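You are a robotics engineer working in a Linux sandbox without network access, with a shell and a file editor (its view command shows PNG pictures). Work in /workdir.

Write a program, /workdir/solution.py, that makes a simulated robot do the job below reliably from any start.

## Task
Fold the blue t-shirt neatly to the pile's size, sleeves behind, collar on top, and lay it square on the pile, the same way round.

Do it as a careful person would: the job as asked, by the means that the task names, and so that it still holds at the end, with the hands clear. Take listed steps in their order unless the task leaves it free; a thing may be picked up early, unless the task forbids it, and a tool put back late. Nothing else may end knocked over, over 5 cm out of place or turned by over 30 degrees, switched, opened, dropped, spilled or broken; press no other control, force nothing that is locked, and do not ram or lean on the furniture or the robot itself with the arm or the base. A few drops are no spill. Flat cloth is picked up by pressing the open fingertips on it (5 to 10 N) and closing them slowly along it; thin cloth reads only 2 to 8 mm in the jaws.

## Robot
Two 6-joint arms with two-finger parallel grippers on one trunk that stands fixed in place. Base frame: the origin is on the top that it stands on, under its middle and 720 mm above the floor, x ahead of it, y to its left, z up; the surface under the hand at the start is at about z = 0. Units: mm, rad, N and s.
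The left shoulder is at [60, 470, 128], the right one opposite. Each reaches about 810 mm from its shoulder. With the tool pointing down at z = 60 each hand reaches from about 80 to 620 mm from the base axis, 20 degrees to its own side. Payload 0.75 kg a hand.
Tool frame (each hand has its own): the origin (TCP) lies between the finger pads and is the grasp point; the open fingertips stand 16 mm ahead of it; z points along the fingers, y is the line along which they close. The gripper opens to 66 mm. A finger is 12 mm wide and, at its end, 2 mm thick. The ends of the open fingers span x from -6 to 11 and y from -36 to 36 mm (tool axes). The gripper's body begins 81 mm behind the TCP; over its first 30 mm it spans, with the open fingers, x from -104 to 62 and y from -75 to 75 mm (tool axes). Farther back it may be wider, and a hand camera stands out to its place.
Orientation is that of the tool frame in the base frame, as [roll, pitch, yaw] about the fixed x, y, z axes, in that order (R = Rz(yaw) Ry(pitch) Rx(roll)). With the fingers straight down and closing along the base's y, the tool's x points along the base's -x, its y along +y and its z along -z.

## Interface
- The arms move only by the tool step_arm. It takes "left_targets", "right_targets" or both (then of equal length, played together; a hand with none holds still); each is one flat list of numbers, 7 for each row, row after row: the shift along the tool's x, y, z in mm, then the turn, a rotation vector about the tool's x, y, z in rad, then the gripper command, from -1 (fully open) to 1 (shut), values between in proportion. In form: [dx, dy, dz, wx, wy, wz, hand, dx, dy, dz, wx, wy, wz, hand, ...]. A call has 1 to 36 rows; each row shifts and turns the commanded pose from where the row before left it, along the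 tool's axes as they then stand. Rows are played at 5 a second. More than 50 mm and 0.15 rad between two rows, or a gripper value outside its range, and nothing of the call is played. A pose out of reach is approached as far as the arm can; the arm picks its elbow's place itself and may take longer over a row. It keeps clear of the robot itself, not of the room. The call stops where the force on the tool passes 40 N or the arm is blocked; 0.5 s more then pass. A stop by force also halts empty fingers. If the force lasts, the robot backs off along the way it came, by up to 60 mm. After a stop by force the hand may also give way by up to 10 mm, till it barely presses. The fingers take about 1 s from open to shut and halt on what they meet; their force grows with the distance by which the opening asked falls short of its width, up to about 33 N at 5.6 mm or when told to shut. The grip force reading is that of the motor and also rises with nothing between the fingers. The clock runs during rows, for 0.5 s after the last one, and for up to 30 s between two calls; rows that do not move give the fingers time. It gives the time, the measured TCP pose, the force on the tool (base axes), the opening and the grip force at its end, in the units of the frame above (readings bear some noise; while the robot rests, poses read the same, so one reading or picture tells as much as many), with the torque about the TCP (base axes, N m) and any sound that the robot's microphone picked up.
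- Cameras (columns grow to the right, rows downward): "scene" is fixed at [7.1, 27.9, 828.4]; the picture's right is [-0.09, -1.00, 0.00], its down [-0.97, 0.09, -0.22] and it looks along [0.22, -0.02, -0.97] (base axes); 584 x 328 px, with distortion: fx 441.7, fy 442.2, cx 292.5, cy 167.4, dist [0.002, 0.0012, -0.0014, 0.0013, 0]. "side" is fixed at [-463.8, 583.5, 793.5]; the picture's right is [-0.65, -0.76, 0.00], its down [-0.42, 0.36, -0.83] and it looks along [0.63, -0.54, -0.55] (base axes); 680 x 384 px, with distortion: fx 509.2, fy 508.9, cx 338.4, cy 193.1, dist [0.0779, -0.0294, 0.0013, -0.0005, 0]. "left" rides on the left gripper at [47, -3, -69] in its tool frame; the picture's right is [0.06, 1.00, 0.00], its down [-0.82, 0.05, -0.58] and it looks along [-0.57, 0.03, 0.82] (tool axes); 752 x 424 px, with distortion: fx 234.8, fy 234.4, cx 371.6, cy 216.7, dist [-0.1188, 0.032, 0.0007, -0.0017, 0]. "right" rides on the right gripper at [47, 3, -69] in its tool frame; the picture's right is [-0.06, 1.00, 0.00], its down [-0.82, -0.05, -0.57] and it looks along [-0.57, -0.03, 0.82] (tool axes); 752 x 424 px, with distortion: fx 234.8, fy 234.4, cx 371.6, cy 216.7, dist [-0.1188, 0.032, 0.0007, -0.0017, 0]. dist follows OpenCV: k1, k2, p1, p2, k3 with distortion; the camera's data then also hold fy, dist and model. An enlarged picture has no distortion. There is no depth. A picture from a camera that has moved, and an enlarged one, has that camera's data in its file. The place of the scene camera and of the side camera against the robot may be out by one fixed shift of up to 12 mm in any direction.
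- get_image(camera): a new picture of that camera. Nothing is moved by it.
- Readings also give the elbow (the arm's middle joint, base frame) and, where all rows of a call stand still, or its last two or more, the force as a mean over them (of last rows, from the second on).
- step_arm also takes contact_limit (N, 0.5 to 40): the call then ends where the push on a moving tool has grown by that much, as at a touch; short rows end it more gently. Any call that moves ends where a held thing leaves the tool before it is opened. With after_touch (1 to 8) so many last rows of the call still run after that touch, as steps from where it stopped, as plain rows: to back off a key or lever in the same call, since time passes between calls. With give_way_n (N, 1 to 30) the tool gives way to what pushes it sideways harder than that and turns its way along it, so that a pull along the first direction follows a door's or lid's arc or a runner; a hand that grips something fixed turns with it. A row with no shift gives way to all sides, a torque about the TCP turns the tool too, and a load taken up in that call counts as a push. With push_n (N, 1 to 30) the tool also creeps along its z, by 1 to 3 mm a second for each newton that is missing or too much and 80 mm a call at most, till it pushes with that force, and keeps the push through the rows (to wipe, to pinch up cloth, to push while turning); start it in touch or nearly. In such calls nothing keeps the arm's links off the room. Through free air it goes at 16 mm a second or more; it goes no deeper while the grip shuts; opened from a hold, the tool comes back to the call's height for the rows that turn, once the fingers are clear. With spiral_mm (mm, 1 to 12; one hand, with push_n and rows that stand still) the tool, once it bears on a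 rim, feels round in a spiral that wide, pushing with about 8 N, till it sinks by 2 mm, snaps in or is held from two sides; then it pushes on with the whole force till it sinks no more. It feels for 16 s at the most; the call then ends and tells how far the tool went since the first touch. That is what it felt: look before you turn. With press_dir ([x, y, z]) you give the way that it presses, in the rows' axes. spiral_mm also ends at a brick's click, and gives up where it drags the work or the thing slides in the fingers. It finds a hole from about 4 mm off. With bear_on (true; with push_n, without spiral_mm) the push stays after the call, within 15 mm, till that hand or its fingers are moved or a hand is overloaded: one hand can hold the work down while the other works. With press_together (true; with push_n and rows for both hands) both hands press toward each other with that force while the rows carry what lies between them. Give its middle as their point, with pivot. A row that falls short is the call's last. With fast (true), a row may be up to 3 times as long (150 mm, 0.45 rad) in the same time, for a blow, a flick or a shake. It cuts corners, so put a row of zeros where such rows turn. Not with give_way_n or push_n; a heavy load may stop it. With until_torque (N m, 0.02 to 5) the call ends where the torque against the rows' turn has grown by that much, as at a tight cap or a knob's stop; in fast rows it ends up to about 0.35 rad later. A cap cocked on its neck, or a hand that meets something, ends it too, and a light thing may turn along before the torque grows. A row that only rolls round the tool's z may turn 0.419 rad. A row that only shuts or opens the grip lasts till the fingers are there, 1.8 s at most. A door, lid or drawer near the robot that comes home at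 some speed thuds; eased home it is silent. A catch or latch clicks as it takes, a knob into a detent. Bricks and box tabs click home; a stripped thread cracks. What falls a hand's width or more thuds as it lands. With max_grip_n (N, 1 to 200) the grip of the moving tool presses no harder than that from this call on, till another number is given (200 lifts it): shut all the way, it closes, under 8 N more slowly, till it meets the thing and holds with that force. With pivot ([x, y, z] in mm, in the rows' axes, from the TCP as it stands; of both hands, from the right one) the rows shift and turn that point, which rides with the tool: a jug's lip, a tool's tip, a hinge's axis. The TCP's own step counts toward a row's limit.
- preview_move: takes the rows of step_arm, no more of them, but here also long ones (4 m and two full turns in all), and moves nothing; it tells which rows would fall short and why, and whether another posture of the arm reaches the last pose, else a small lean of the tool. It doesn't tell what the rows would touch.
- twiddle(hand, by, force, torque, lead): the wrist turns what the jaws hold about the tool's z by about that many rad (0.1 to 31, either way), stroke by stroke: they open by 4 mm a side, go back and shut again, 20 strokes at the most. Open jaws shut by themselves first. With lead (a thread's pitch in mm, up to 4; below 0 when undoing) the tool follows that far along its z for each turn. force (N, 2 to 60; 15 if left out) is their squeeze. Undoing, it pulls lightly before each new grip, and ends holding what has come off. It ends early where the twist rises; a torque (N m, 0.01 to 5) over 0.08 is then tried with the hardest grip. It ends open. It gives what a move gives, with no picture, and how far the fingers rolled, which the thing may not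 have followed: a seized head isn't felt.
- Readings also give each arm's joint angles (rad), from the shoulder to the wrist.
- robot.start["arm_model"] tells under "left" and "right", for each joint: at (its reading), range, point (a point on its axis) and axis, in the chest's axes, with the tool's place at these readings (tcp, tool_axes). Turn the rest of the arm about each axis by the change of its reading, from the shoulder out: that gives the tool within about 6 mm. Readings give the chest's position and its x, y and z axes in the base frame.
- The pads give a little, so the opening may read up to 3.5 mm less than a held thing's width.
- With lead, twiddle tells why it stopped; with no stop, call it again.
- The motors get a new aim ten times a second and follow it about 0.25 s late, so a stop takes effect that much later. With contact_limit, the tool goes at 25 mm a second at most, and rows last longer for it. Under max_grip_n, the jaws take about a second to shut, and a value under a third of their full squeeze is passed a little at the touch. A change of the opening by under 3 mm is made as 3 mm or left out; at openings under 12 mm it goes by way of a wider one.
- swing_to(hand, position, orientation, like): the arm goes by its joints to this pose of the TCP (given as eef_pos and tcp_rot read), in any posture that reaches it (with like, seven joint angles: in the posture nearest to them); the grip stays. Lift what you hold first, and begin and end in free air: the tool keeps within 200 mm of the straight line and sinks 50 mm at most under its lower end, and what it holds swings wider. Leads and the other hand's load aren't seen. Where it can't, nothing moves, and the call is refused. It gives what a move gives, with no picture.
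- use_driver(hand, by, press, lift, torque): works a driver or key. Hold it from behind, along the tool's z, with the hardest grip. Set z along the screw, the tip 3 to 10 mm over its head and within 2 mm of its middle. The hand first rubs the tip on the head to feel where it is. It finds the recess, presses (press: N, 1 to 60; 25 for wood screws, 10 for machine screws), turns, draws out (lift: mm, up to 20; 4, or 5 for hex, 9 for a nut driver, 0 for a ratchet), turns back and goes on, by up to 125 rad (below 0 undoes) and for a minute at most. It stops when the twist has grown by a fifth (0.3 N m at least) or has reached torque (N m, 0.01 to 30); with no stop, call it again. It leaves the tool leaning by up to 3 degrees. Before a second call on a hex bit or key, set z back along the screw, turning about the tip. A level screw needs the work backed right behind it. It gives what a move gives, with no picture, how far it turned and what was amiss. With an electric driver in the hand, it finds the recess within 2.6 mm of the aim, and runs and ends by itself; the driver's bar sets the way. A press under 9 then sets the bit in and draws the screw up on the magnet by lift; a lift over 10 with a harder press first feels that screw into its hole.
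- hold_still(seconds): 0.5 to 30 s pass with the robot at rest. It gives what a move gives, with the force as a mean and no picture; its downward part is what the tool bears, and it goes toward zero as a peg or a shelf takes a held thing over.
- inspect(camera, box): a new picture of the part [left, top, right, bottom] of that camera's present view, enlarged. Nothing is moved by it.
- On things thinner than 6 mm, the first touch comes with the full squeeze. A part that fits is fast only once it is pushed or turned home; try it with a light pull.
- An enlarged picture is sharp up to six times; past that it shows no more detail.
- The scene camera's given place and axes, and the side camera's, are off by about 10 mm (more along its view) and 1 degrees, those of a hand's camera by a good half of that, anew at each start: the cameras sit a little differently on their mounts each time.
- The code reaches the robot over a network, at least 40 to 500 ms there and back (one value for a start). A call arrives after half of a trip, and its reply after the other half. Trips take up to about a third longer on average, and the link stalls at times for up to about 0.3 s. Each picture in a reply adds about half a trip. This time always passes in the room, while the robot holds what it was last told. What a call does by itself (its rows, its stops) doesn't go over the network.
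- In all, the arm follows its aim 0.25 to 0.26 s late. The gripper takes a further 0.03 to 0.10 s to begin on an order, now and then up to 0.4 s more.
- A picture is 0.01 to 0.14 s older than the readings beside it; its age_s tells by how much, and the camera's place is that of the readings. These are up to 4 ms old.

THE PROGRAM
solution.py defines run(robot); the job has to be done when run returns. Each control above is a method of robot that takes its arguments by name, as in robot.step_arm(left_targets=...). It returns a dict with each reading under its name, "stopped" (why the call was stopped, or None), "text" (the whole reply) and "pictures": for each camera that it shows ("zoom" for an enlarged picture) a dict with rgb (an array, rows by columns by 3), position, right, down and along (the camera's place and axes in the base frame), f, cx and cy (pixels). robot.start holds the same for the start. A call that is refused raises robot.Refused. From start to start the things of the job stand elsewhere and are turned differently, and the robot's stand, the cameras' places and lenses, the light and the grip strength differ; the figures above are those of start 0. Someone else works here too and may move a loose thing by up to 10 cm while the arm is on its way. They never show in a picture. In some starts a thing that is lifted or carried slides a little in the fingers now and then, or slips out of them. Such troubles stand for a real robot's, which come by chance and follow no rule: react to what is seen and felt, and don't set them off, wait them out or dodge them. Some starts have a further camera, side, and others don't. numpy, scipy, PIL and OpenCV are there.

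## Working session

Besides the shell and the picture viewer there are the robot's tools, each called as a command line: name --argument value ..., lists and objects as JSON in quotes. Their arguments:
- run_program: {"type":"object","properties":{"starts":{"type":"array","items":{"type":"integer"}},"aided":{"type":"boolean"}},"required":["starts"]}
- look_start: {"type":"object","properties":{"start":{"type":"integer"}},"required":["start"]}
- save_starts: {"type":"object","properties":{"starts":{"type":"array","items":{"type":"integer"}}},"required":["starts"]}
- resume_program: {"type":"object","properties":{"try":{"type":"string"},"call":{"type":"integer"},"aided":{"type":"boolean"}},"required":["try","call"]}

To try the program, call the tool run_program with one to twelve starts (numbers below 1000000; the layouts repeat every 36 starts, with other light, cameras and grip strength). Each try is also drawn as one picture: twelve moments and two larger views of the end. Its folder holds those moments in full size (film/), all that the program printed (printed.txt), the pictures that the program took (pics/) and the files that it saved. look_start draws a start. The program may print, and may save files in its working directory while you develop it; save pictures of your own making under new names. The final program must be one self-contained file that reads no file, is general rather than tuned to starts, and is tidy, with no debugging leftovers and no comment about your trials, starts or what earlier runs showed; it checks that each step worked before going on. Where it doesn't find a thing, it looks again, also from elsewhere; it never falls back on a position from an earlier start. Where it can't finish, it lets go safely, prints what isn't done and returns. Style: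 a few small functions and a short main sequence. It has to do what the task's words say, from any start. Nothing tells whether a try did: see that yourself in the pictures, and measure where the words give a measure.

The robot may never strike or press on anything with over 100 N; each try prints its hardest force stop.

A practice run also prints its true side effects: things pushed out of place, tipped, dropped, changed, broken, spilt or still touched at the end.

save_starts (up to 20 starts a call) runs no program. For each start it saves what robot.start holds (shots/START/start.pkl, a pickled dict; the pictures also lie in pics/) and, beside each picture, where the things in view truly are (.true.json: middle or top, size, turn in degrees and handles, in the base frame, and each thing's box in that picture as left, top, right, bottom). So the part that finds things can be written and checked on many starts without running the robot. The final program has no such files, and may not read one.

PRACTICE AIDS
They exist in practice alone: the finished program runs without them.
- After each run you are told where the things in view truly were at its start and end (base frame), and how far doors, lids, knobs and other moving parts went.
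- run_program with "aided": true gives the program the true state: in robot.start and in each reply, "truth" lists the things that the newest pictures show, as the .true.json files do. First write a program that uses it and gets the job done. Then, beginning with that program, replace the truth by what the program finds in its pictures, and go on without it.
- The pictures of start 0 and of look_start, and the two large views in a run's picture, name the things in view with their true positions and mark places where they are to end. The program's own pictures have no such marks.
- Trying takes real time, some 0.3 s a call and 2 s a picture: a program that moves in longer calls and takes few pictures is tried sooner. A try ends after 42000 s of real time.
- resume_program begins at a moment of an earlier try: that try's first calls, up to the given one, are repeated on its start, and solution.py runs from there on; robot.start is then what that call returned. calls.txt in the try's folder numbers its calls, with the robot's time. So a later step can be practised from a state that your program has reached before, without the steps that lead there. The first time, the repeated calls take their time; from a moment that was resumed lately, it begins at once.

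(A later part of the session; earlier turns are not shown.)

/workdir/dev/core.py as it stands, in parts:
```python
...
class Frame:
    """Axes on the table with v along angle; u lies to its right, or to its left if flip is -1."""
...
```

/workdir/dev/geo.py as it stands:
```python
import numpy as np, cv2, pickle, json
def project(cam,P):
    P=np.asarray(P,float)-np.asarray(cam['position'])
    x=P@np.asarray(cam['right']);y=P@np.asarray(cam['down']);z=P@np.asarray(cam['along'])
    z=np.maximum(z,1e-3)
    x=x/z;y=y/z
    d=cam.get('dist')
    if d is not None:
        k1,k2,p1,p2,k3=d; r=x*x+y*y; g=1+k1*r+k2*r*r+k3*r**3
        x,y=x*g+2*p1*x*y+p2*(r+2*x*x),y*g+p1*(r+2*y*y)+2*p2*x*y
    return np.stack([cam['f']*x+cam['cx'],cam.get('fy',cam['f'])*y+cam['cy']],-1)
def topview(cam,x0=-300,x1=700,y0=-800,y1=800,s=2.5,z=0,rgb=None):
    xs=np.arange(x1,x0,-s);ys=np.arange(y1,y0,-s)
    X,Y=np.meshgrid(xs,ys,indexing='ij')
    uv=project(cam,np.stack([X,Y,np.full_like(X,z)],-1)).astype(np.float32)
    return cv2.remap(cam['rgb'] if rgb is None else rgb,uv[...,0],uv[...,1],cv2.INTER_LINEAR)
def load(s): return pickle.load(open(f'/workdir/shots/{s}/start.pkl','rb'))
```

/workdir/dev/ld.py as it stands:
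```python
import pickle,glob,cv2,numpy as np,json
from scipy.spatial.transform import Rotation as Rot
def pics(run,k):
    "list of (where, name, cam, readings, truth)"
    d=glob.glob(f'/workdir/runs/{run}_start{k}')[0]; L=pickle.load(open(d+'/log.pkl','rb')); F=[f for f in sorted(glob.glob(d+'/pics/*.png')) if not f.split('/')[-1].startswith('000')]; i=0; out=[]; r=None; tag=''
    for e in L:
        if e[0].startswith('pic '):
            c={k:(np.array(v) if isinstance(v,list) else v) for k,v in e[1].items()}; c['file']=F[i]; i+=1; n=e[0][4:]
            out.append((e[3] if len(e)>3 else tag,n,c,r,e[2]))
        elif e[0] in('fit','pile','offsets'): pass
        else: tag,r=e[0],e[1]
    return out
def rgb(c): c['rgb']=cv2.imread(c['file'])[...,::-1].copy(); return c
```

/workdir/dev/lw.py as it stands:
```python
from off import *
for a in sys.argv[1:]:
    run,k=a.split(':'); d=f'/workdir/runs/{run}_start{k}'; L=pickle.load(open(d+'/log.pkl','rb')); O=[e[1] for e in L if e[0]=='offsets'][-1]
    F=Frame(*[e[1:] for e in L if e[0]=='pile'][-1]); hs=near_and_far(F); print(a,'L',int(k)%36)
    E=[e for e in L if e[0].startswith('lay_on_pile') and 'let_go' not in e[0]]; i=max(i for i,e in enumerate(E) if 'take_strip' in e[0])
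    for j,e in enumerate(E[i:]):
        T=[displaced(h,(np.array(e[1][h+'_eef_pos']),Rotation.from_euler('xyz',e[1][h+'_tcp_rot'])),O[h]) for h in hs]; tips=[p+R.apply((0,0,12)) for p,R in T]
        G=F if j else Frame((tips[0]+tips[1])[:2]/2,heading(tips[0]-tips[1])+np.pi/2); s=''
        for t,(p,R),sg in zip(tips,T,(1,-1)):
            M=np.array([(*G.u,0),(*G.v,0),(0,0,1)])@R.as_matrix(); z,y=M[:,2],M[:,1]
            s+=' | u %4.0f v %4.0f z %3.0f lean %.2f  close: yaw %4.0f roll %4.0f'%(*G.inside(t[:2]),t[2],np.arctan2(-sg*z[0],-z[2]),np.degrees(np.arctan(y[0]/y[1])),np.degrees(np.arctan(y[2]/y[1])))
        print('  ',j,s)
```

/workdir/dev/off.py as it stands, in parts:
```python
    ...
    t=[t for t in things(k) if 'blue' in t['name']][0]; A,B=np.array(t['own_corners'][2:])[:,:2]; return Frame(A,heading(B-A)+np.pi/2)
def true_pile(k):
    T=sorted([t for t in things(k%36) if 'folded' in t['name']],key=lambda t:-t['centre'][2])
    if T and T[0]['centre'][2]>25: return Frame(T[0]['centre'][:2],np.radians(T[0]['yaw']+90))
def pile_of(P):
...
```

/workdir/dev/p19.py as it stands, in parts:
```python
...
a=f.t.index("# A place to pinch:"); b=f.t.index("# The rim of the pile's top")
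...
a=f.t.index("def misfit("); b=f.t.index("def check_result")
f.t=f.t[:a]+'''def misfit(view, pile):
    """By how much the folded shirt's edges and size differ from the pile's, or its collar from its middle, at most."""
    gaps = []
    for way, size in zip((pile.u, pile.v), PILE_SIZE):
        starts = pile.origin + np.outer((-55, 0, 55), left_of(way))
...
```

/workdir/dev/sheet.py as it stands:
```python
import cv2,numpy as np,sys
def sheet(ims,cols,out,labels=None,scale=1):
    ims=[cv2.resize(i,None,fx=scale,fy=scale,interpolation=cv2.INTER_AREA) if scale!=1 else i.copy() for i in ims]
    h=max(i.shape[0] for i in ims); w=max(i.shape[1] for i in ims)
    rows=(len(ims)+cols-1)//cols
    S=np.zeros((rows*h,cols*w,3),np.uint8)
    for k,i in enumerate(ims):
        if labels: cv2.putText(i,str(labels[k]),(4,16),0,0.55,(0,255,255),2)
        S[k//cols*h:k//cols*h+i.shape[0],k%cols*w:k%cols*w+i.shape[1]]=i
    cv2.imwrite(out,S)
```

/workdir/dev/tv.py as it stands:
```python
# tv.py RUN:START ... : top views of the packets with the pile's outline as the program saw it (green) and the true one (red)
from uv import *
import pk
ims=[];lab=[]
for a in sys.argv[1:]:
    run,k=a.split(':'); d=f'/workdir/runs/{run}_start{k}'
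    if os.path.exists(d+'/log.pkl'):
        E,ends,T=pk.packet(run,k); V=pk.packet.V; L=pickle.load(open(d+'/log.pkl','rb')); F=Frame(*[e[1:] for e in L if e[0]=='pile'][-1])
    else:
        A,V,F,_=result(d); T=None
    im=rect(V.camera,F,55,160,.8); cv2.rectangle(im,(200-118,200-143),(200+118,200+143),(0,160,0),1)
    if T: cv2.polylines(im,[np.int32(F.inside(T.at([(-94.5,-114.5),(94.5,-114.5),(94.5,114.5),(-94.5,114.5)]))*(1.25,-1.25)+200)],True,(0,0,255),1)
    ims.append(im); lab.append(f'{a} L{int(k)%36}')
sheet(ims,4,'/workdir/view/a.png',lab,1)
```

View /workdir/view/a.png

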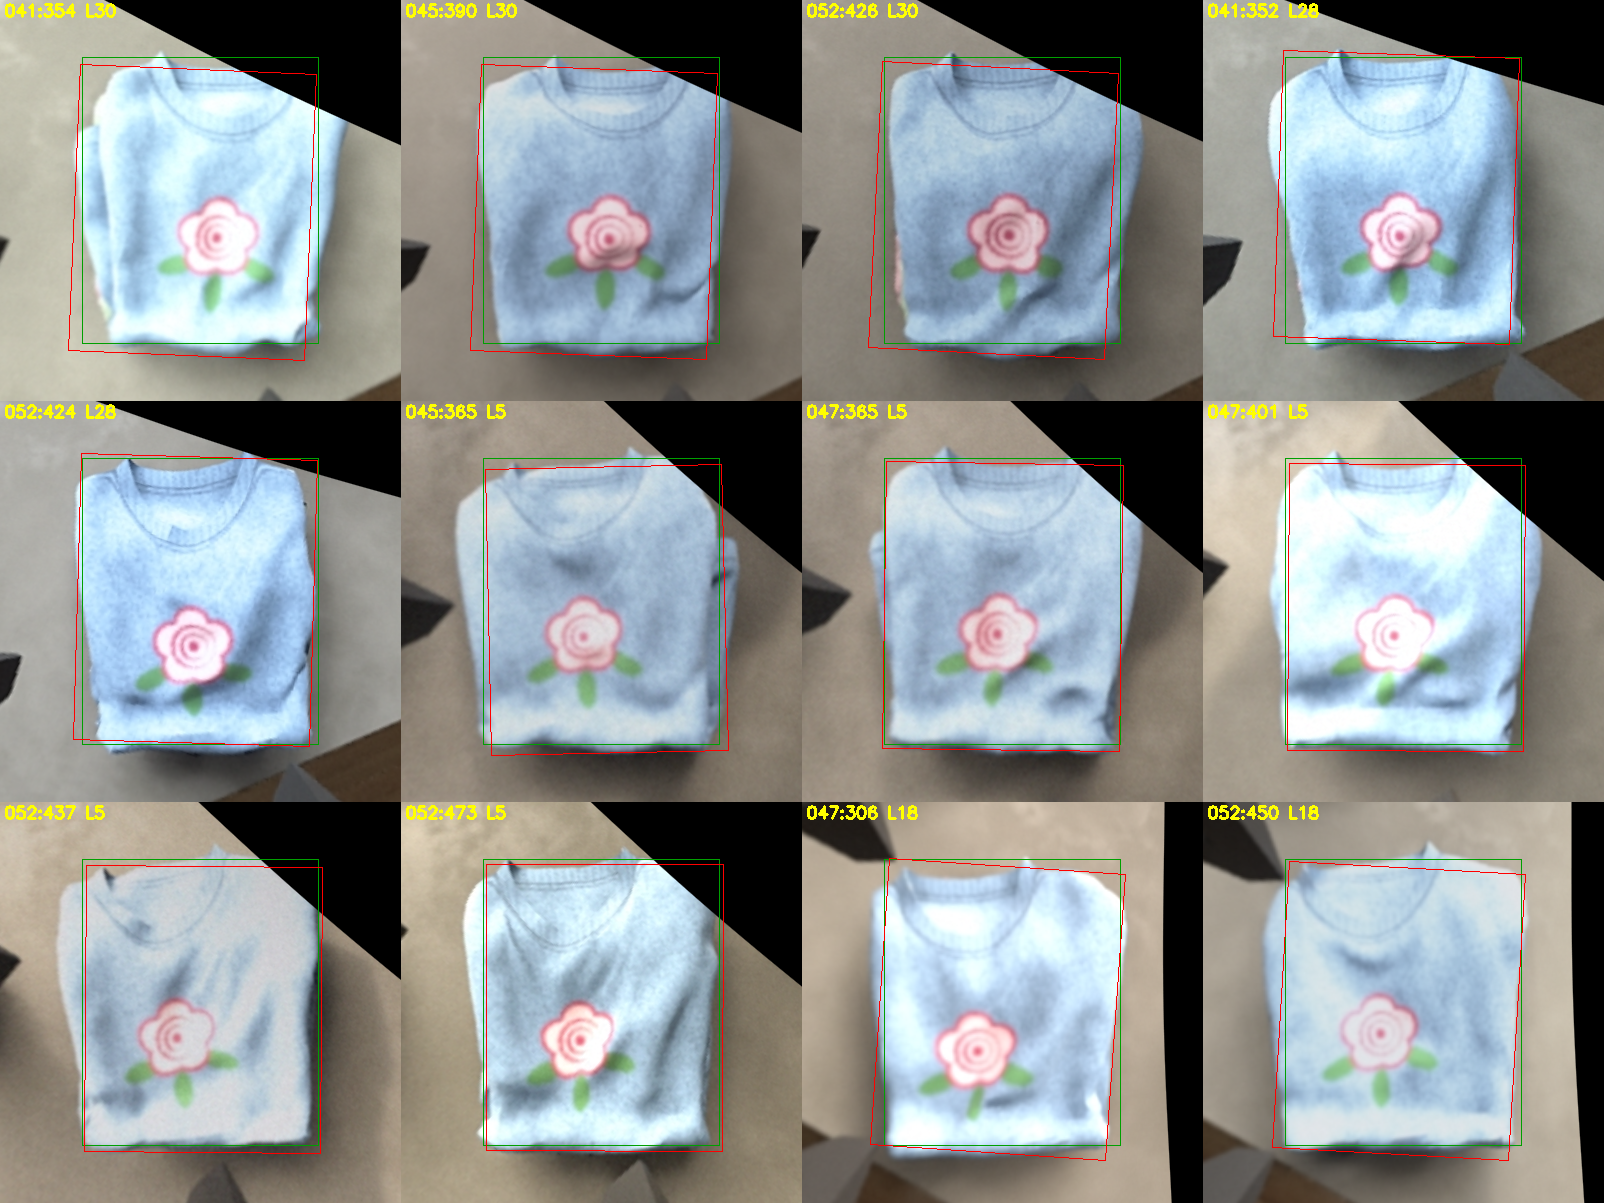

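```bash
cd /workdir/dev; python3 lw.py 052:437 052:473 047:365 052:450 047:306 045:386 047:356 045:369 052:423 052:429
```

```text
052:437 L 5
   0  | u   39 v   -0 z   6 lean 0.58  close: yaw    6 roll    1 | u  -39 v    0 z  12 lean 0.90  close: yaw    4 roll   -1
   1  | u   48 v  119 z 273 lean 0.76  close: yaw    1 roll   -0 | u  -35 v  121 z 271 lean 1.03  close: yaw   -9 roll   17
   2  | u   48 v  115 z 265 lean 0.76  close: yaw    1 roll   -1 | u  -35 v  115 z 266 lean 0.99  close: yaw   -8 roll   17
   3  | u   47 v  106 z 246 lean 0.76  close: yaw    1 roll   -0 | u  -36 v  107 z 242 lean 0.94  close: yaw   -6 roll   14
   4  | u   45 v   78 z 218 lean 0.76  close: yaw    1 roll    0 | u  -35 v   86 z 220 lean 0.90  close: yaw   -3 roll    9
   5  | u   42 v  -20 z 123 lean 0.68  close: yaw    1 roll   -0 | u  -41 v  -23 z 123 lean 0.97  close: yaw    2 roll   -1
   6  | u   40 v  -78 z  81 lean 0.57  close: yaw    1 roll   -0 | u  -40 v  -76 z  85 lean 0.86  close: yaw    3 roll   -1
   7  | u   40 v  -96 z  67 lean 0.56  close: yaw    1 roll   -0 | u  -41 v  -92 z  71 lean 0.83  close: yaw    2 roll   -2
052:473 L 5
   0  | u   39 v   -0 z   7 lean 0.45  close: yaw    8 roll    1 | u  -39 v   -0 z  13 lean 0.89  close: yaw    3 roll   -1
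   1  | u   44 v  116 z 272 lean 0.64  close: yaw   -1 roll   -0 | u  -39 v  105 z 271 lean 1.01  close: yaw   -8 roll   12
   2  | u   49 v  123 z 273 lean 0.64  close: yaw    1 roll   -0 | u  -33 v  117 z 272 lean 1.04  close: yaw   -9 roll   17
   3  | u   46 v  114 z 264 lean 0.65  close: yaw    1 roll   -0 | u  -36 v  115 z 262 lean 0.98  close: yaw   -7 roll   16
   4  | u   46 v  105 z 246 lean 0.65  close: yaw    1 roll   -0 | u  -36 v  110 z 248 lean 0.94  close: yaw   -6 roll   14
   5  | u   45 v   78 z 218 lean 0.65  close: yaw    1 roll    0 | u  -36 v   83 z 218 lean 0.90  close: yaw   -3 roll    8
   6  | u   44 v  -20 z 123 lean 0.56  close: yaw    1 roll    0 | u  -39 v  -20 z 126 lean 0.97  close: yaw    2 roll   -2
   7  | u   38 v  -78 z  81 lean 0.46  close: yaw    2 roll    0 | u  -43 v  -76 z  82 lean 0.86  close: yaw    2 roll   -2
   8  | u   39 v  -95 z  68 lean 0.45  close: yaw    2 roll    0 | u  -41 v  -91 z  74 lean 0.84  close: yaw    2 roll   -2
047:365 L 5
   0  | u   39 v    0 z   8 lean 0.54  close: yaw    8 roll    2 | u  -39 v    0 z  13 lean 0.90  close: yaw    4 roll   -1
   1  | u   41 v  144 z 262 lean 0.62  close: yaw   -3 roll    1 | u  -45 v  133 z 270 lean 1.01  close: yaw  -12 roll   15
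   2  | u   51 v  160 z 262 lean 0.74  close: yaw    3 roll    3 | u  -35 v  156 z 269 lean 1.09  close: yaw  -15 roll   27
   3  | u   52 v  150 z 264 lean 0.74  close: yaw    3 roll    3 | u  -36 v  152 z 267 lean 1.03  close: yaw  -14 roll   26
   4  | u   50 v  136 z 249 lean 0.73  close: yaw    1 roll   -0 | u  -36 v  139 z 239 lean 0.96  close: yaw  -11 roll   22
   5  | u   48 v   77 z 220 lean 0.71  close: yaw    1 roll   -1 | u  -39 v   82 z 227 lean 0.93  close: yaw   -3 roll    9
   6  | u   44 v  -22 z 123 lean 0.63  close: yaw    1 roll   -1 | u  -41 v  -23 z 127 lean 0.98  close: yaw    2 roll   -1
   7  | u   38 v  -79 z  81 lean 0.52  close: yaw    1 roll   -1 | u  -39 v  -74 z  89 lean 0.87  close: yaw    2 roll   -1
   8  | u   40 v  -95 z  69 lean 0.51  close: yaw    1 roll   -1 | u  -39 v  -90 z  62 lean 0.84  close: yaw    2 roll   -2
052:450 L 18
   0  | u   42 v    0 z  10 lean 0.61  close: yaw    8 roll    1 | u  -42 v   -0 z  11 lean 0.89  close: yaw    2 roll   -1
   1  | u   56 v  118 z 273 lean 0.75  close: yaw    1 roll   -0 | u  -35 v  128 z 276 lean 1.08  close: yaw    1 roll    0
   2  | u   51 v  114 z 264 lean 0.76  close: yaw    1 roll   -1 | u  -39 v  118 z 264 lean 1.08  close: yaw    1 roll   -0
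   3  | u   51 v  106 z 246 lean 0.76  close: yaw    1 roll   -0 | u  -39 v  111 z 245 lean 1.08  close: yaw    1 roll   -0
   4  | u   49 v   77 z 218 lean 0.76  close: yaw    1 roll    0 | u  -40 v   82 z 220 lean 1.08  close: yaw    1 roll   -0
   5  | u   50 v  -21 z 122 lean 0.68  close: yaw    2 roll    0 | u  -39 v  -16 z 122 lean 1.01  close: yaw    0 roll   -0
   6  | u   43 v  -78 z  82 lean 0.56  close: yaw    1 roll    0 | u  -43 v  -78 z  73 lean 0.96  close: yaw    4 roll   -6
   7  | u   40 v  -96 z  68 lean 0.56  close: yaw    1 roll    0 | u  -44 v  -92 z  62 lean 0.97  close: yaw    7 roll  -10
047:306 L 18
   0  | u   40 v    0 z  12 lean 0.58  close: yaw    8 roll    1 | u  -40 v    0 z  12 lean 0.90  close: yaw    3 roll   -1
   1  | u   54 v  152 z 274 lean 0.76  close: yaw    1 roll   -0 | u  -31 v  163 z 277 lean 1.08  close: yaw    1 roll   -0
   2  | u   51 v  151 z 262 lean 0.76  close: yaw    1 roll   -0 | u  -34 v  152 z 263 lean 1.08  close: yaw    1 roll   -1
   3  | u   50 v  137 z 250 lean 0.76  close: yaw    1 roll   -0 | u  -35 v  142 z 250 lean 1.08  close: yaw    1 roll   -0
   4  | u   48 v   79 z 219 lean 0.77  close: yaw    1 roll   -0 | u  -37 v   83 z 218 lean 1.09  close: yaw    1 roll   -1
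   5  | u   45 v  -21 z 122 lean 0.68  close: yaw    1 roll    0 | u  -39 v  -20 z 123 lean 1.01  close: yaw    1 roll   -0
   6  | u   41 v  -79 z  80 lean 0.57  close: yaw    1 roll    0 | u  -41 v  -77 z  79 lean 0.95  close: yaw    5 roll   -8
   7  | u   41 v  -96 z  69 lean 0.57  close: yaw    1 roll    0 | u  -40 v  -94 z  71 lean 0.98  close: yaw    8 roll  -13
045:386 L 26
   0  | u   40 v   -0 z  11 lean 0.57  close: yaw    9 roll    1 | u  -40 v   -0 z  13 lean 0.90  close: yaw    3 roll   -1
   1  | u   53 v  156 z 273 lean 0.76  close: yaw    2 roll   -0 | u  -38 v  157 z 276 lean 1.09  close: yaw    2 roll   -1
   2  | u   52 v  151 z 264 lean 0.76  close: yaw    1 roll   -0 | u  -38 v  152 z 263 lean 1.09  close: yaw    2 roll   -1
   3  | u   51 v  137 z 249 lean 0.76  close: yaw    1 roll   -0 | u  -38 v  139 z 250 lean 1.09  close: yaw    2 roll   -1
   4  | u   49 v   81 z 219 lean 0.77  close: yaw    2 roll    0 | u  -40 v   81 z 219 lean 1.06  close: yaw    1 roll   -0
   5  | u   44 v  -21 z 125 lean 0.69  close: yaw    2 roll    0 | u  -42 v  -19 z 127 lean 0.91  close: yaw    1 roll   -0
   6  | u   41 v  -79 z  79 lean 0.57  close: yaw    2 roll    0 | u  -43 v  -74 z  80 lean 0.86  close: yaw    2 roll   -1
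   7  | u   41 v  -95 z  67 lean 0.56  close: yaw    2 roll    0 | u  -41 v  -89 z  68 lean 0.86  close: yaw    1 roll    0
047:356 L 32
   0  | u   41 v   -0 z  10 lean 0.58  close: yaw   13 roll    1 | u  -41 v    0 z  12 lean 0.89  close: yaw    2 roll   -0
   1  | u   51 v  157 z 265 lean 0.77  close: yaw    1 roll   -1 | u  -41 v  159 z 271 lean 0.97  close: yaw   -4 roll    9
   2  | u   53 v  152 z 265 lean 0.77  close: yaw    2 roll   -1 | u  -40 v  153 z 265 lean 0.95  close: yaw   -4 roll   10
   3  | u   52 v  138 z 250 lean 0.76  close: yaw    2 roll   -1 | u  -41 v  139 z 248 lean 0.99  close: yaw   -4 roll    9
   4  | u   52 v   78 z 217 lean 0.76  close: yaw    1 roll   -0 | u  -43 v   82 z 219 lean 1.06  close: yaw    2 roll   -1
   5  | u   43 v  -19 z 123 lean 0.69  close: yaw    2 roll   -0 | u  -48 v  -23 z 125 lean 0.87  close: yaw    1 roll   -0
   6  | u   43 v  -77 z  80 lean 0.57  close: yaw    1 roll   -0 | u  -46 v  -76 z  82 lean 0.79  close: yaw    1 roll   -1
   7  | u   41 v  -95 z  67 lean 0.57  close: yaw    2 roll    0 | u  -44 v  -89 z  70 lean 0.78  close: yaw    2 roll   -1
045:369 L 9
   0  | u   40 v   -0 z  16 lean 0.53  close: yaw    7 roll    1 | u  -40 v    0 z  12 lean 0.90  close: yaw    3 roll   -0
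   1  | u   51 v  152 z 275 lean 0.69  close: yaw    1 roll   -0 | u  -37 v  157 z 274 lean 1.08  close: yaw    2 roll   -0
   2  | u   51 v  151 z 264 lean 0.69  close: yaw    1 roll    0 | u  -36 v  152 z 263 lean 1.05  close: yaw    1 roll    1
   3  | u   50 v  138 z 250 lean 0.70  close: yaw    1 roll    0 | u  -37 v  140 z 247 lean 1.07  close: yaw    2 roll   -1
   4  | u   48 v   78 z 216 lean 0.69  close: yaw    2 roll   -0 | u  -39 v   78 z 222 lean 1.03  close: yaw    2 roll   -1
   5  | u   45 v  -19 z 123 lean 0.61  close: yaw    2 roll    1 | u  -42 v  -18 z 124 lean 0.88  close: yaw    1 roll   -1
   6  | u   42 v  -77 z  80 lean 0.50  close: yaw    1 roll    1 | u  -45 v  -75 z  79 lean 0.84  close: yaw    1 roll   -1
   7  | u   43 v  -95 z  68 lean 0.50  close: yaw    2 roll    1 | u  -41 v  -91 z  70 lean 0.84  close: yaw    1 roll   -1
052:423 L 27
   0  | u   41 v   -0 z   9 lean 0.33  close: yaw    2 roll    1 | u  -41 v    0 z  11 lean 0.89  close: yaw    2 roll   -1
   1  | u   54 v  123 z 273 lean 0.52  close: yaw    1 roll   -0 | u  -35 v  130 z 274 lean 1.08  close: yaw    1 roll   -1
   2  | u   53 v  115 z 263 lean 0.53  close: yaw    1 roll    0 | u  -36 v  117 z 262 lean 1.08  close: yaw    1 roll   -1
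   3  | u   53 v  107 z 247 lean 0.53  close: yaw    1 roll    0 | u  -37 v  110 z 246 lean 1.08  close: yaw    1 roll   -1
   4  | u   50 v   78 z 218 lean 0.53  close: yaw    1 roll    0 | u  -38 v   80 z 218 lean 1.08  close: yaw    1 roll   -1
   5  | u   47 v  -21 z 124 lean 0.45  close: yaw    1 roll    0 | u  -39 v  -21 z 124 lean 1.00  close: yaw    1 roll   -1
   6  | u   42 v  -76 z  77 lean 0.33  close: yaw    1 roll    1 | u  -42 v  -74 z  78 lean 0.91  close: yaw    2 roll   -3
   7  | u   43 v  -96 z  67 lean 0.33  close: yaw    2 roll    0 | u  -40 v  -92 z  68 lean 0.95  close: yaw    4 roll   -5
052:429 L 33
   0  | u   39 v    0 z  11 lean 0.32  close: yaw    2 roll    1 | u  -39 v   -0 z  11 lean 0.90  close: yaw    2 roll   -1
   1  | u   48 v  120 z 272 lean 0.51  close: yaw    1 roll   -0 | u  -37 v  120 z 270 lean 0.95  close: yaw  -16 roll   34
   2  | u   47 v  114 z 264 lean 0.51  close: yaw    0 roll   -0 | u  -37 v  120 z 263 lean 0.88  close: yaw  -15 roll   33
   3  | u   49 v  105 z 245 lean 0.52  close: yaw    1 roll   -0 | u  -36 v  109 z 243 lean 0.84  close: yaw  -13 roll   31
   4  | u   48 v   78 z 216 lean 0.52  close: yaw    1 roll   -0 | u  -38 v   81 z 218 lean 0.76  close: yaw   -8 roll   23
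   5  | u   43 v  -22 z 123 lean 0.44  close: yaw    1 roll   -0 | u  -42 v  -20 z 127 lean 0.81  close: yaw   -2 roll    9
   6  | u   42 v  -78 z  79 lean 0.35  close: yaw    1 roll   -0 | u  -42 v  -74 z  80 lean 0.84  close: yaw    1 roll   -0
   7  | u   42 v  -95 z  68 lean 0.38  close: yaw    1 roll   -0 | u  -43 v  -90 z  67 lean 0.83  close: yaw    2 roll   -1
```

run_program --starts '[492,493,494,495,496,497,498,499,500,501,502,503]' --aided false

```text
start 492: the program ran to its end; ended at 200 s after 122 calls; force stops 0; side effects: none; picture: runs/054_start492/film.png
truly, at the start (base frame, mm): blue t-shirt middle [260.0, 79.0, 25.0], its own corners (two of the hem, then the upper outer ends) [[220.0, 85.0, 2.0], [270.0, 45.0, 39.0], [303.0, -22.0, 18.0], [189.0, 171.0, 1.0]], the middle of its top edge [388.0, 50.0, 5.0], 23% lying open; folded t-shirt middle [144.0, -235.0, 31.0], turned -92.0 degrees; folded t-shirt middle [154.0, -234.0, 10.0], turned -94.0 degrees
truly, at the end (base frame, mm): blue t-shirt middle [135.0, -232.0, 57.0], its own corners (two of the hem, then the upper outer ends) [[194.0, -197.0, 45.0], [195.0, -270.0, 58.0], [202.0, -206.0, 62.0], [182.0, -229.0, 42.0]], the middle of its top edge [262.0, -243.0, 41.0], 29% lying open; folded t-shirt middle [144.0, -235.0, 31.0], turned -92.0 degrees; folded t-shirt middle [154.0, -234.0, 10.0], turned -94.0 degrees

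start 493: the program ran to its end; ended at 226 s after 122 calls; force stops 0; side effects: none; picture: runs/054_start493/film.png
truly, at the start (base frame, mm): blue t-shirt middle [175.0, 124.0, 25.0], its own corners (two of the hem, then the upper outer ends) [[142.0, 148.0, 2.0], [167.0, 90.0, 39.0], [165.0, 15.0, 18.0], [155.0, 239.0, 1.0]], the middle of its top edge [274.0, 39.0, 5.0], 23% lying open; folded t-shirt middle [175.0, -244.0, 31.0], turned -56.0 degrees; folded t-shirt middle [180.0, -239.0, 10.0], turned -58.0 degrees
truly, at the end (base frame, mm): blue t-shirt middle [163.0, -246.0, 58.0], its own corners (two of the hem, then the upper outer ends) [[196.0, -172.0, 50.0], [225.0, -255.0, 50.0], [194.0, -173.0, 70.0], [233.0, -232.0, 47.0]], the middle of its top edge [251.0, -159.0, 45.0], 27% lying open; folded t-shirt middle [175.0, -244.0, 31.0], turned -56.0 degrees; folded t-shirt middle [180.0, -239.0, 10.0], turned -58.0 degrees

start 494: the program ran to its end; ended at 190 s after 124 calls; force stops 0; side effects: none; picture: runs/054_start494/film.png
truly, at the start (base frame, mm): blue t-shirt middle [175.0, -92.0, 25.0], its own corners (two of the hem, then the upper outer ends) [[206.0, -119.0, 2.0], [185.0, -59.0, 39.0], [193.0, 16.0, 18.0], [186.0, -209.0, 1.0]], the middle of its top edge [82.0, 0.0, 5.0], 22% lying open; folded t-shirt middle [235.0, 181.0, 31.0], turned 83.0 degrees; folded t-shirt middle [225.0, 184.0, 10.0], turned 81.0 degrees
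truly, at the end (base frame, mm): blue t-shirt middle [247.0, 188.0, 56.0], its own corners (two of the hem, then the upper outer ends) [[164.0, 139.0, 60.0], [188.0, 234.0, 50.0], [180.0, 181.0, 42.0], [185.0, 226.0, 58.0]], the middle of its top edge [130.0, 216.0, 43.0], 30% lying open; folded t-shirt middle [235.0, 181.0, 31.0], turned 83.0 degrees; folded t-shirt middle [225.0, 184.0, 10.0], turned 81.0 degrees

start 495: the program ran to its end; ended at 180 s after 122 calls; force stops 0; side effects: none; picture: runs/054_start495/film.png
truly, at the start (base frame, mm): blue t-shirt middle [226.0, -88.0, 25.0], its own corners (two of the hem, then the upper outer ends) [[255.0, -116.0, 2.0], [237.0, -55.0, 38.0], [248.0, 19.0, 18.0], [231.0, -205.0, 1.0]], the middle of its top edge [137.0, 9.0, 5.0], 23% lying open; folded t-shirt middle [260.0, 229.0, 31.0], turned 103.0 degrees; folded t-shirt middle [250.0, 216.0, 10.0], turned 100.0 degrees
truly, at the end (base frame, mm): blue t-shirt middle [277.0, 230.0, 57.0], its own corners (two of the hem, then the upper outer ends) [[218.0, 181.0, 53.0], [215.0, 251.0, 50.0], [218.0, 238.0, 50.0], [218.0, 257.0, 75.0]], the middle of its top edge [154.0, 203.0, 43.0], 28% lying open; folded t-shirt middle [260.0, 229.0, 31.0], turned 103.0 degrees; folded t-shirt middle [250.0, 216.0, 10.0], turned 100.0 degrees

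start 496: the program ran to its end; ended at 212 s after 122 calls; force stops 0; side effects: none; picture: runs/054_start496/film.png
truly, at the start (base frame, mm): blue t-shirt middle [178.0, -77.0, 25.0], its own corners (two of the hem, then the upper outer ends) [[213.0, -97.0, 2.0], [180.0, -42.0, 39.0], [172.0, 32.0, 18.0], [212.0, -189.0, 1.0]], the middle of its top edge [68.0, -6.0, 5.0], 22% lying open; folded t-shirt middle [273.0, 261.0, 31.0], turned 65.0 degrees; folded t-shirt middle [264.0, 257.0, 10.0], turned 63.0 degrees
truly, at the end (base frame, mm): blue t-shirt middle [288.0, 256.0, 58.0], its own corners (two of the hem, then the upper outer ends) [[219.0, 266.0, 45.0], [238.0, 318.0, 55.0], [221.0, 286.0, 50.0], [227.0, 294.0, 61.0]], the middle of its top edge [179.0, 298.0, 43.0], 28% lying open; folded t-shirt middle [273.0, 261.0, 31.0], turned 65.0 degrees; folded t-shirt middle [264.0, 257.0, 10.0], turned 63.0 degrees

start 497: the program ran to its end; ended at 218 s after 124 calls; force stops 0; side effects: none; picture: runs/054_start497/film.png
truly, at the start (base frame, mm): blue t-shirt middle [203.0, -7.0, 25.0], its own corners (two of the hem, then the upper outer ends) [[240.0, -23.0, 2.0], [202.0, 28.0, 39.0], [186.0, 101.0, 18.0], [249.0, -114.0, 1.0]], the middle of its top edge [86.0, 52.0, 5.0], 23% lying open; folded t-shirt middle [243.0, 286.0, 31.0], turned 114.0 degrees; folded t-shirt middle [235.0, 280.0, 10.0], turned 112.0 degrees
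truly, at the end (base frame, mm): blue t-shirt middle [246.0, 282.0, 59.0], its own corners (two of the hem, then the upper outer ends) [[207.0, 220.0, 51.0], [192.0, 282.0, 46.0], [175.0, 256.0, 59.0], [173.0, 285.0, 63.0]], the middle of its top edge [133.0, 238.0, 31.0], 28% lying open; folded t-shirt middle [243.0, 286.0, 31.0], turned 114.0 degrees; folded t-shirt middle [235.0, 280.0, 10.0], turned 112.0 degrees

start 498: the program ran to its end; ended at 193 s after 123 calls; force stops 0; side effects: none; picture: runs/054_start498/film.png
truly, at the start (base frame, mm): blue t-shirt middle [230.0, -38.0, 25.0], its own corners (two of the hem, then the upper outer ends) [[263.0, -61.0, 2.0], [236.0, -4.0, 39.0], [237.0, 72.0, 18.0], [253.0, -152.0, 1.0]], the middle of its top edge [129.0, 45.0, 5.0], 23% lying open; folded t-shirt middle [220.0, 252.0, 31.0], turned 63.0 degrees; folded t-shirt middle [211.0, 248.0, 10.0], turned 61.0 degrees
truly, at the end (base frame, mm): blue t-shirt middle [230.0, 253.0, 57.0], its own corners (two of the hem, then the upper outer ends) [[137.0, 238.0, 56.0], [184.0, 305.0, 47.0], [169.0, 268.0, 43.0], [174.0, 281.0, 65.0]], the middle of its top edge [125.0, 305.0, 43.0], 28% lying open; folded t-shirt middle [220.0, 252.0, 31.0], turned 63.0 degrees; folded t-shirt middle [211.0, 248.0, 10.0], turned 61.0 degrees

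start 499: the program ran to its end; ended at 190 s after 122 calls; force stops 0; side effects: none; picture: runs/054_start499/film.png
truly, at the start (base frame, mm): blue t-shirt middle [188.0, -22.0, 25.0], its own corners (two of the hem, then the upper outer ends) [[226.0, -35.0, 2.0], [184.0, 12.0, 38.0], [162.0, 84.0, 18.0], [242.0, -126.0, 1.0]], the middle of its top edge [66.0, 28.0, 5.0], 23% lying open; folded t-shirt middle [154.0, 226.0, 31.0], turned 94.0 degrees; folded t-shirt middle [142.0, 220.0, 10.0], turned 91.0 degrees
truly, at the end (base frame, mm): blue t-shirt middle [165.0, 232.0, 59.0], its own corners (two of the hem, then the upper outer ends) [[93.0, 190.0, 44.0], [110.0, 255.0, 52.0], [130.0, 213.0, 43.0], [103.0, 273.0, 68.0]], the middle of its top edge [40.0, 224.0, 43.0], 28% lying open; folded t-shirt middle [154.0, 226.0, 31.0], turned 94.0 degrees; folded t-shirt middle [142.0, 220.0, 10.0], turned 91.0 degrees

start 500: the program ran to its end; ended at 185 s after 122 calls; force stops 0; side effects: none; picture: runs/054_start500/film.png
truly, at the start (base frame, mm): blue t-shirt middle [210.0, -68.0, 25.0], its own corners (two of the hem, then the upper outer ends) [[246.0, -87.0, 2.0], [213.0, -33.0, 39.0], [204.0, 41.0, 18.0], [247.0, -179.0, 1.0]], the middle of its top edge [99.0, 2.0, 5.0], 22% lying open; folded t-shirt middle [153.0, 180.0, 31.0], turned 81.0 degrees; folded t-shirt middle [143.0, 183.0, 10.0], turned 78.0 degrees
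truly, at the end (base frame, mm): blue t-shirt middle [162.0, 182.0, 58.0], its own corners (two of the hem, then the upper outer ends) [[83.0, 133.0, 44.0], [104.0, 232.0, 58.0], [108.0, 190.0, 43.0], [102.0, 203.0, 61.0]], the middle of its top edge [46.0, 203.0, 43.0], 30% lying open; folded t-shirt middle [153.0, 180.0, 31.0], turned 81.0 degrees; folded t-shirt middle [143.0, 183.0, 10.0], turned 78.0 degrees

start 501: the program ran to its end; ended at 215 s after 122 calls; force stops 0; side effects: none; picture: runs/054_start501/film.png
truly, at the start (base frame, mm): blue t-shirt middle [159.0, -124.0, 25.0], its own corners (two of the hem, then the upper outer ends) [[199.0, -128.0, 2.0], [148.0, -90.0, 38.0], [113.0, -26.0, 16.0], [234.0, -213.0, 1.0]], the middle of its top edge [30.0, -100.0, 5.0], 22% lying open
truly, at the end (base frame, mm): blue t-shirt middle [92.0, 214.0, 58.0], its own corners (two of the hem, then the upper outer ends) [[12.0, 212.0, 51.0], [55.0, 259.0, 51.0], [35.0, 240.0, 51.0], [33.0, 274.0, 53.0]], the middle of its top edge [-15.0, 277.0, 43.0], 29% lying open; folded t-shirt middle [81.0, 218.0, 31.0], turned 62.0 degrees; folded t-shirt middle [72.0, 215.0, 10.0], turned 59.0 degrees

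start 502: the program ran to its end; ended at 181 s after 122 calls; force stops 0; side effects: none; picture: runs/054_start502/film.png
truly, at the start (base frame, mm): blue t-shirt middle [190.0, 74.0, 25.0], its own corners (two of the hem, then the upper outer ends) [[153.0, 89.0, 2.0], [192.0, 39.0, 39.0], [209.0, -34.0, 18.0], [143.0, 181.0, 1.0]], the middle of its top edge [308.0, 16.0, 5.0], 22% lying open; folded t-shirt middle [197.0, -167.0, 31.0], turned -76.0 degrees; folded t-shirt middle [207.0, -154.0, 10.0], turned -78.0 degrees
truly, at the end (base frame, mm): blue t-shirt middle [185.0, -164.0, 56.0], its own corners (two of the hem, then the upper outer ends) [[235.0, -96.0, 46.0], [256.0, -185.0, 57.0], [238.0, -128.0, 64.0], [252.0, -154.0, 44.0]], the middle of its top edge [307.0, -144.0, 43.0], 31% lying open; folded t-shirt middle [197.0, -167.0, 31.0], turned -76.0 degrees; folded t-shirt middle [207.0, -154.0, 10.0], turned -78.0 degrees

start 503: the program ran to its end; ended at 245 s after 122 calls; force stops 0; side effects: none; picture: runs/054_start503/film.png
truly, at the start (base frame, mm): blue t-shirt middle [240.0, 9.0, 25.0], its own corners (two of the hem, then the upper outer ends) [[200.0, 16.0, 2.0], [250.0, -25.0, 39.0], [282.0, -92.0, 18.0], [170.0, 102.0, 1.0]], the middle of its top edge [368.0, -21.0, 5.0], 23% lying open; folded t-shirt middle [228.0, -244.0, 31.0], turned -60.0 degrees; folded t-shirt middle [233.0, -239.0, 10.0], turned -63.0 degrees
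truly, at the end (base frame, mm): blue t-shirt middle [221.0, -250.0, 56.0], its own corners (two of the hem, then the upper outer ends) [[253.0, -177.0, 45.0], [311.0, -282.0, 54.0], [268.0, -190.0, 57.0], [286.0, -232.0, 43.0]], the middle of its top edge [329.0, -194.0, 43.0], 30% lying open; folded t-shirt middle [228.0, -244.0, 31.0], turned -60.0 degrees; folded t-shirt middle [233.0, -239.0, 10.0], turned -63.0 degrees
```

```bash
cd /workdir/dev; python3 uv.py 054
```

```text
054 492 A fit 0.69 widths [178 176 184 187 182 177] extent [93 95] 188 ends [115 114] 229 
054 493 A fit 0.68 widths [162 174 180 184 181 178] extent [101  84] 185 ends [115 105] 220 
054 494 B fit 0.72 widths [185 197 202 204 204 192] extent [ 94 117] 211 ends [127 107] 234 
054 495 B fit 0.69 widths [178 177 176 174 174 173] extent [93 89] 182 ends [122 111] 233 
054 496 B fit 0.71 widths [175 188 195 208 204 193] extent [100 108] 208 ends [126 107] 233 
054 497 B fit 0.60 widths [159 168 175 186 177 184] extent [ 89 102] 191 ends [104 112] 216 
054 498 B fit 0.74 widths [162 178 192 195 196 192] extent [ 89 107] 196 ends [121 109] 230 
054 499 B fit 0.69 widths [172 178 189 187 186 183] extent [ 86 103] 189 ends [120 114] 234 
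054 500 B fit 0.68 widths [166 173 191 203 204 186] extent [ 95 109] 204 ends [115 108] 223 
501 no result AttributeError("'NoneType' object has no attribute 'origin'")
054 502 A fit 0.63 widths [175 186 195 207 209 207] extent [112  97] 209 ends [121 107] 228 
054 503 A fit 0.70 widths [167 178 188 200 201 199] extent [ 96 105] 201 ends [114 109] 223 
```

View /workdir/view/a.png

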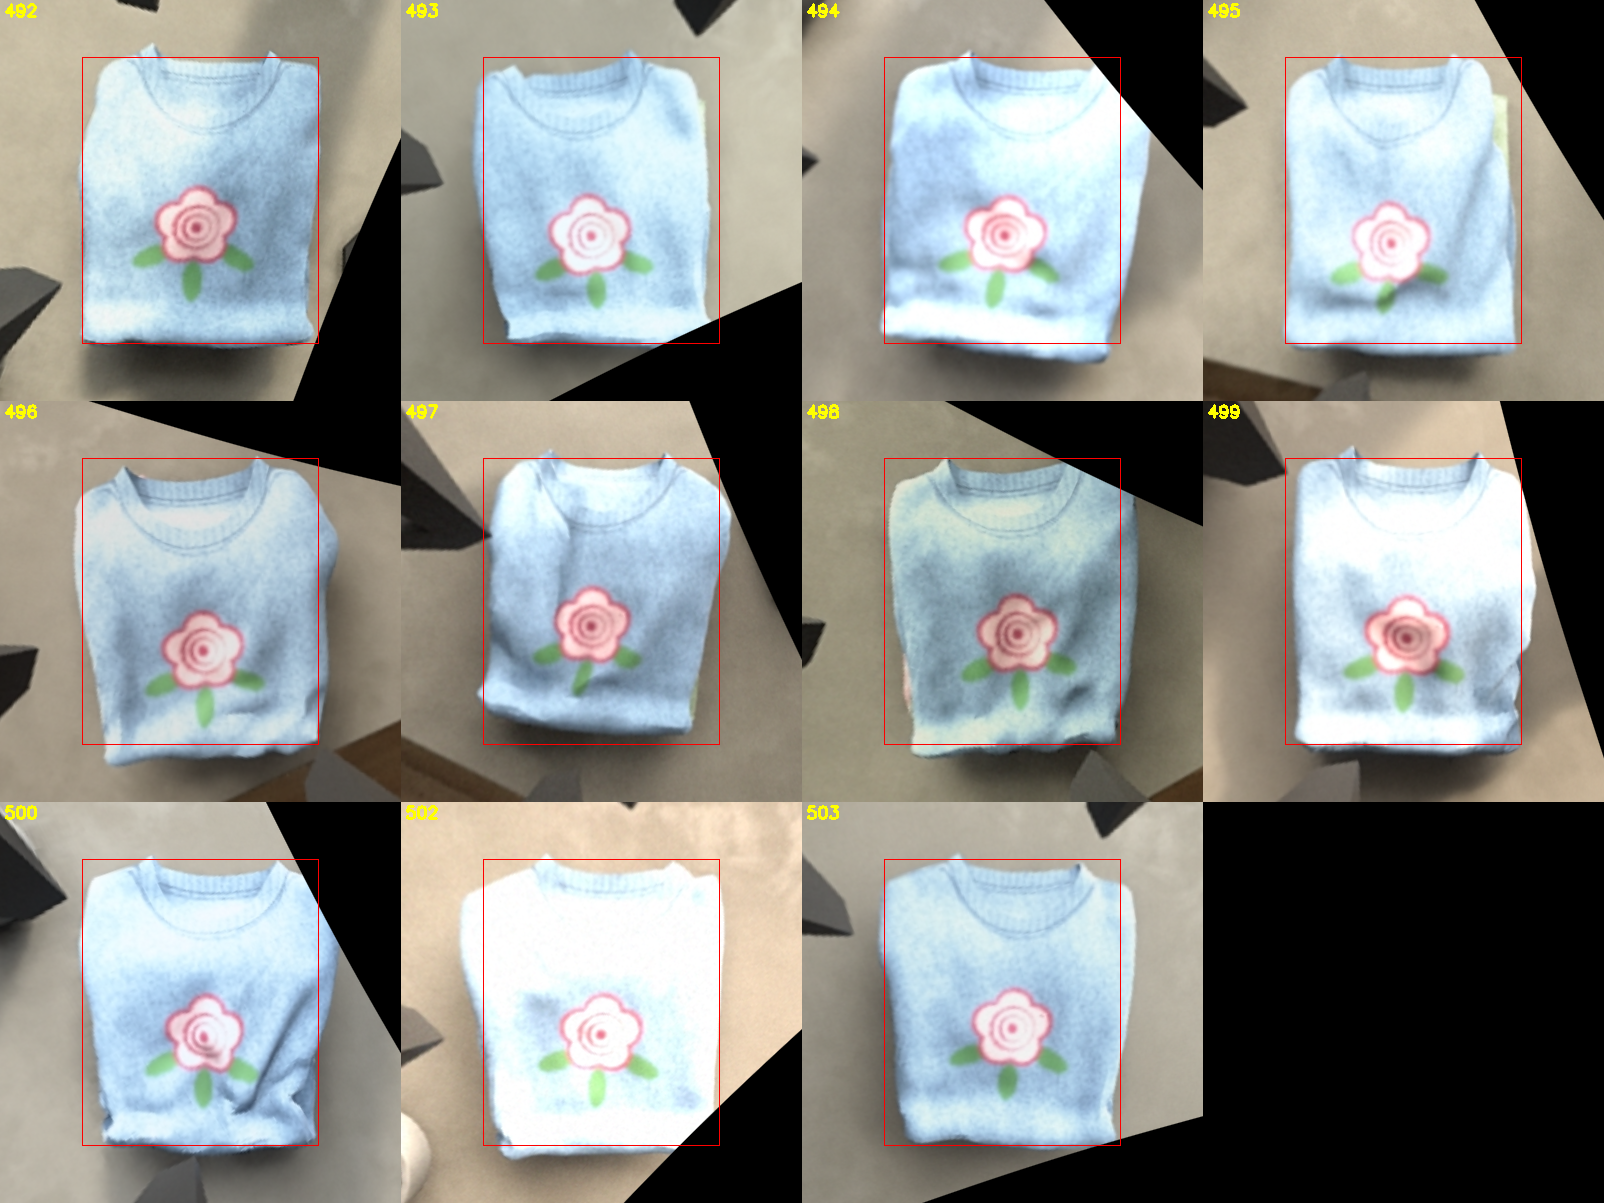

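```bash
cd /workdir/dev; python3 - <<'EOF'
s=open('off.py').read()
s=s.replace("def true_pile(k):\n","def true_pile(k):\n    if k%36==33: return Frame((81,218),np.radians(152))\n")
open('off.py','w').write(s)
EOF
python3 uv.py 054 501; cp ../view/a.png ../view/b.png; for s in ../runs/054_start*; do cat $s/printed.txt; done
python3 - <<'EOF'
import cv2,glob,numpy as np
from sheet import sheet
ims=[];lab=[]
b=cv2.imread('/workdir/view/b.png')[:400,:400]
for k in (497,500,501):
    f=cv2.imread(f'/workdir/runs/054_start{k}/film.png'); ims.append(f[620:980]); lab.append(str(k))
o=np.vstack(ims); o=np.hstack([o,np.vstack([b,np.zeros((o.shape[0]-400,400,3),np.uint8)])]); cv2.imwrite('/workdir/view/a.png',o)
EOF
```

```text
054 501 B fit 0.72 widths [176 185 188 205 210 202] extent [100 110] 210 ends [126 115] 241 
```

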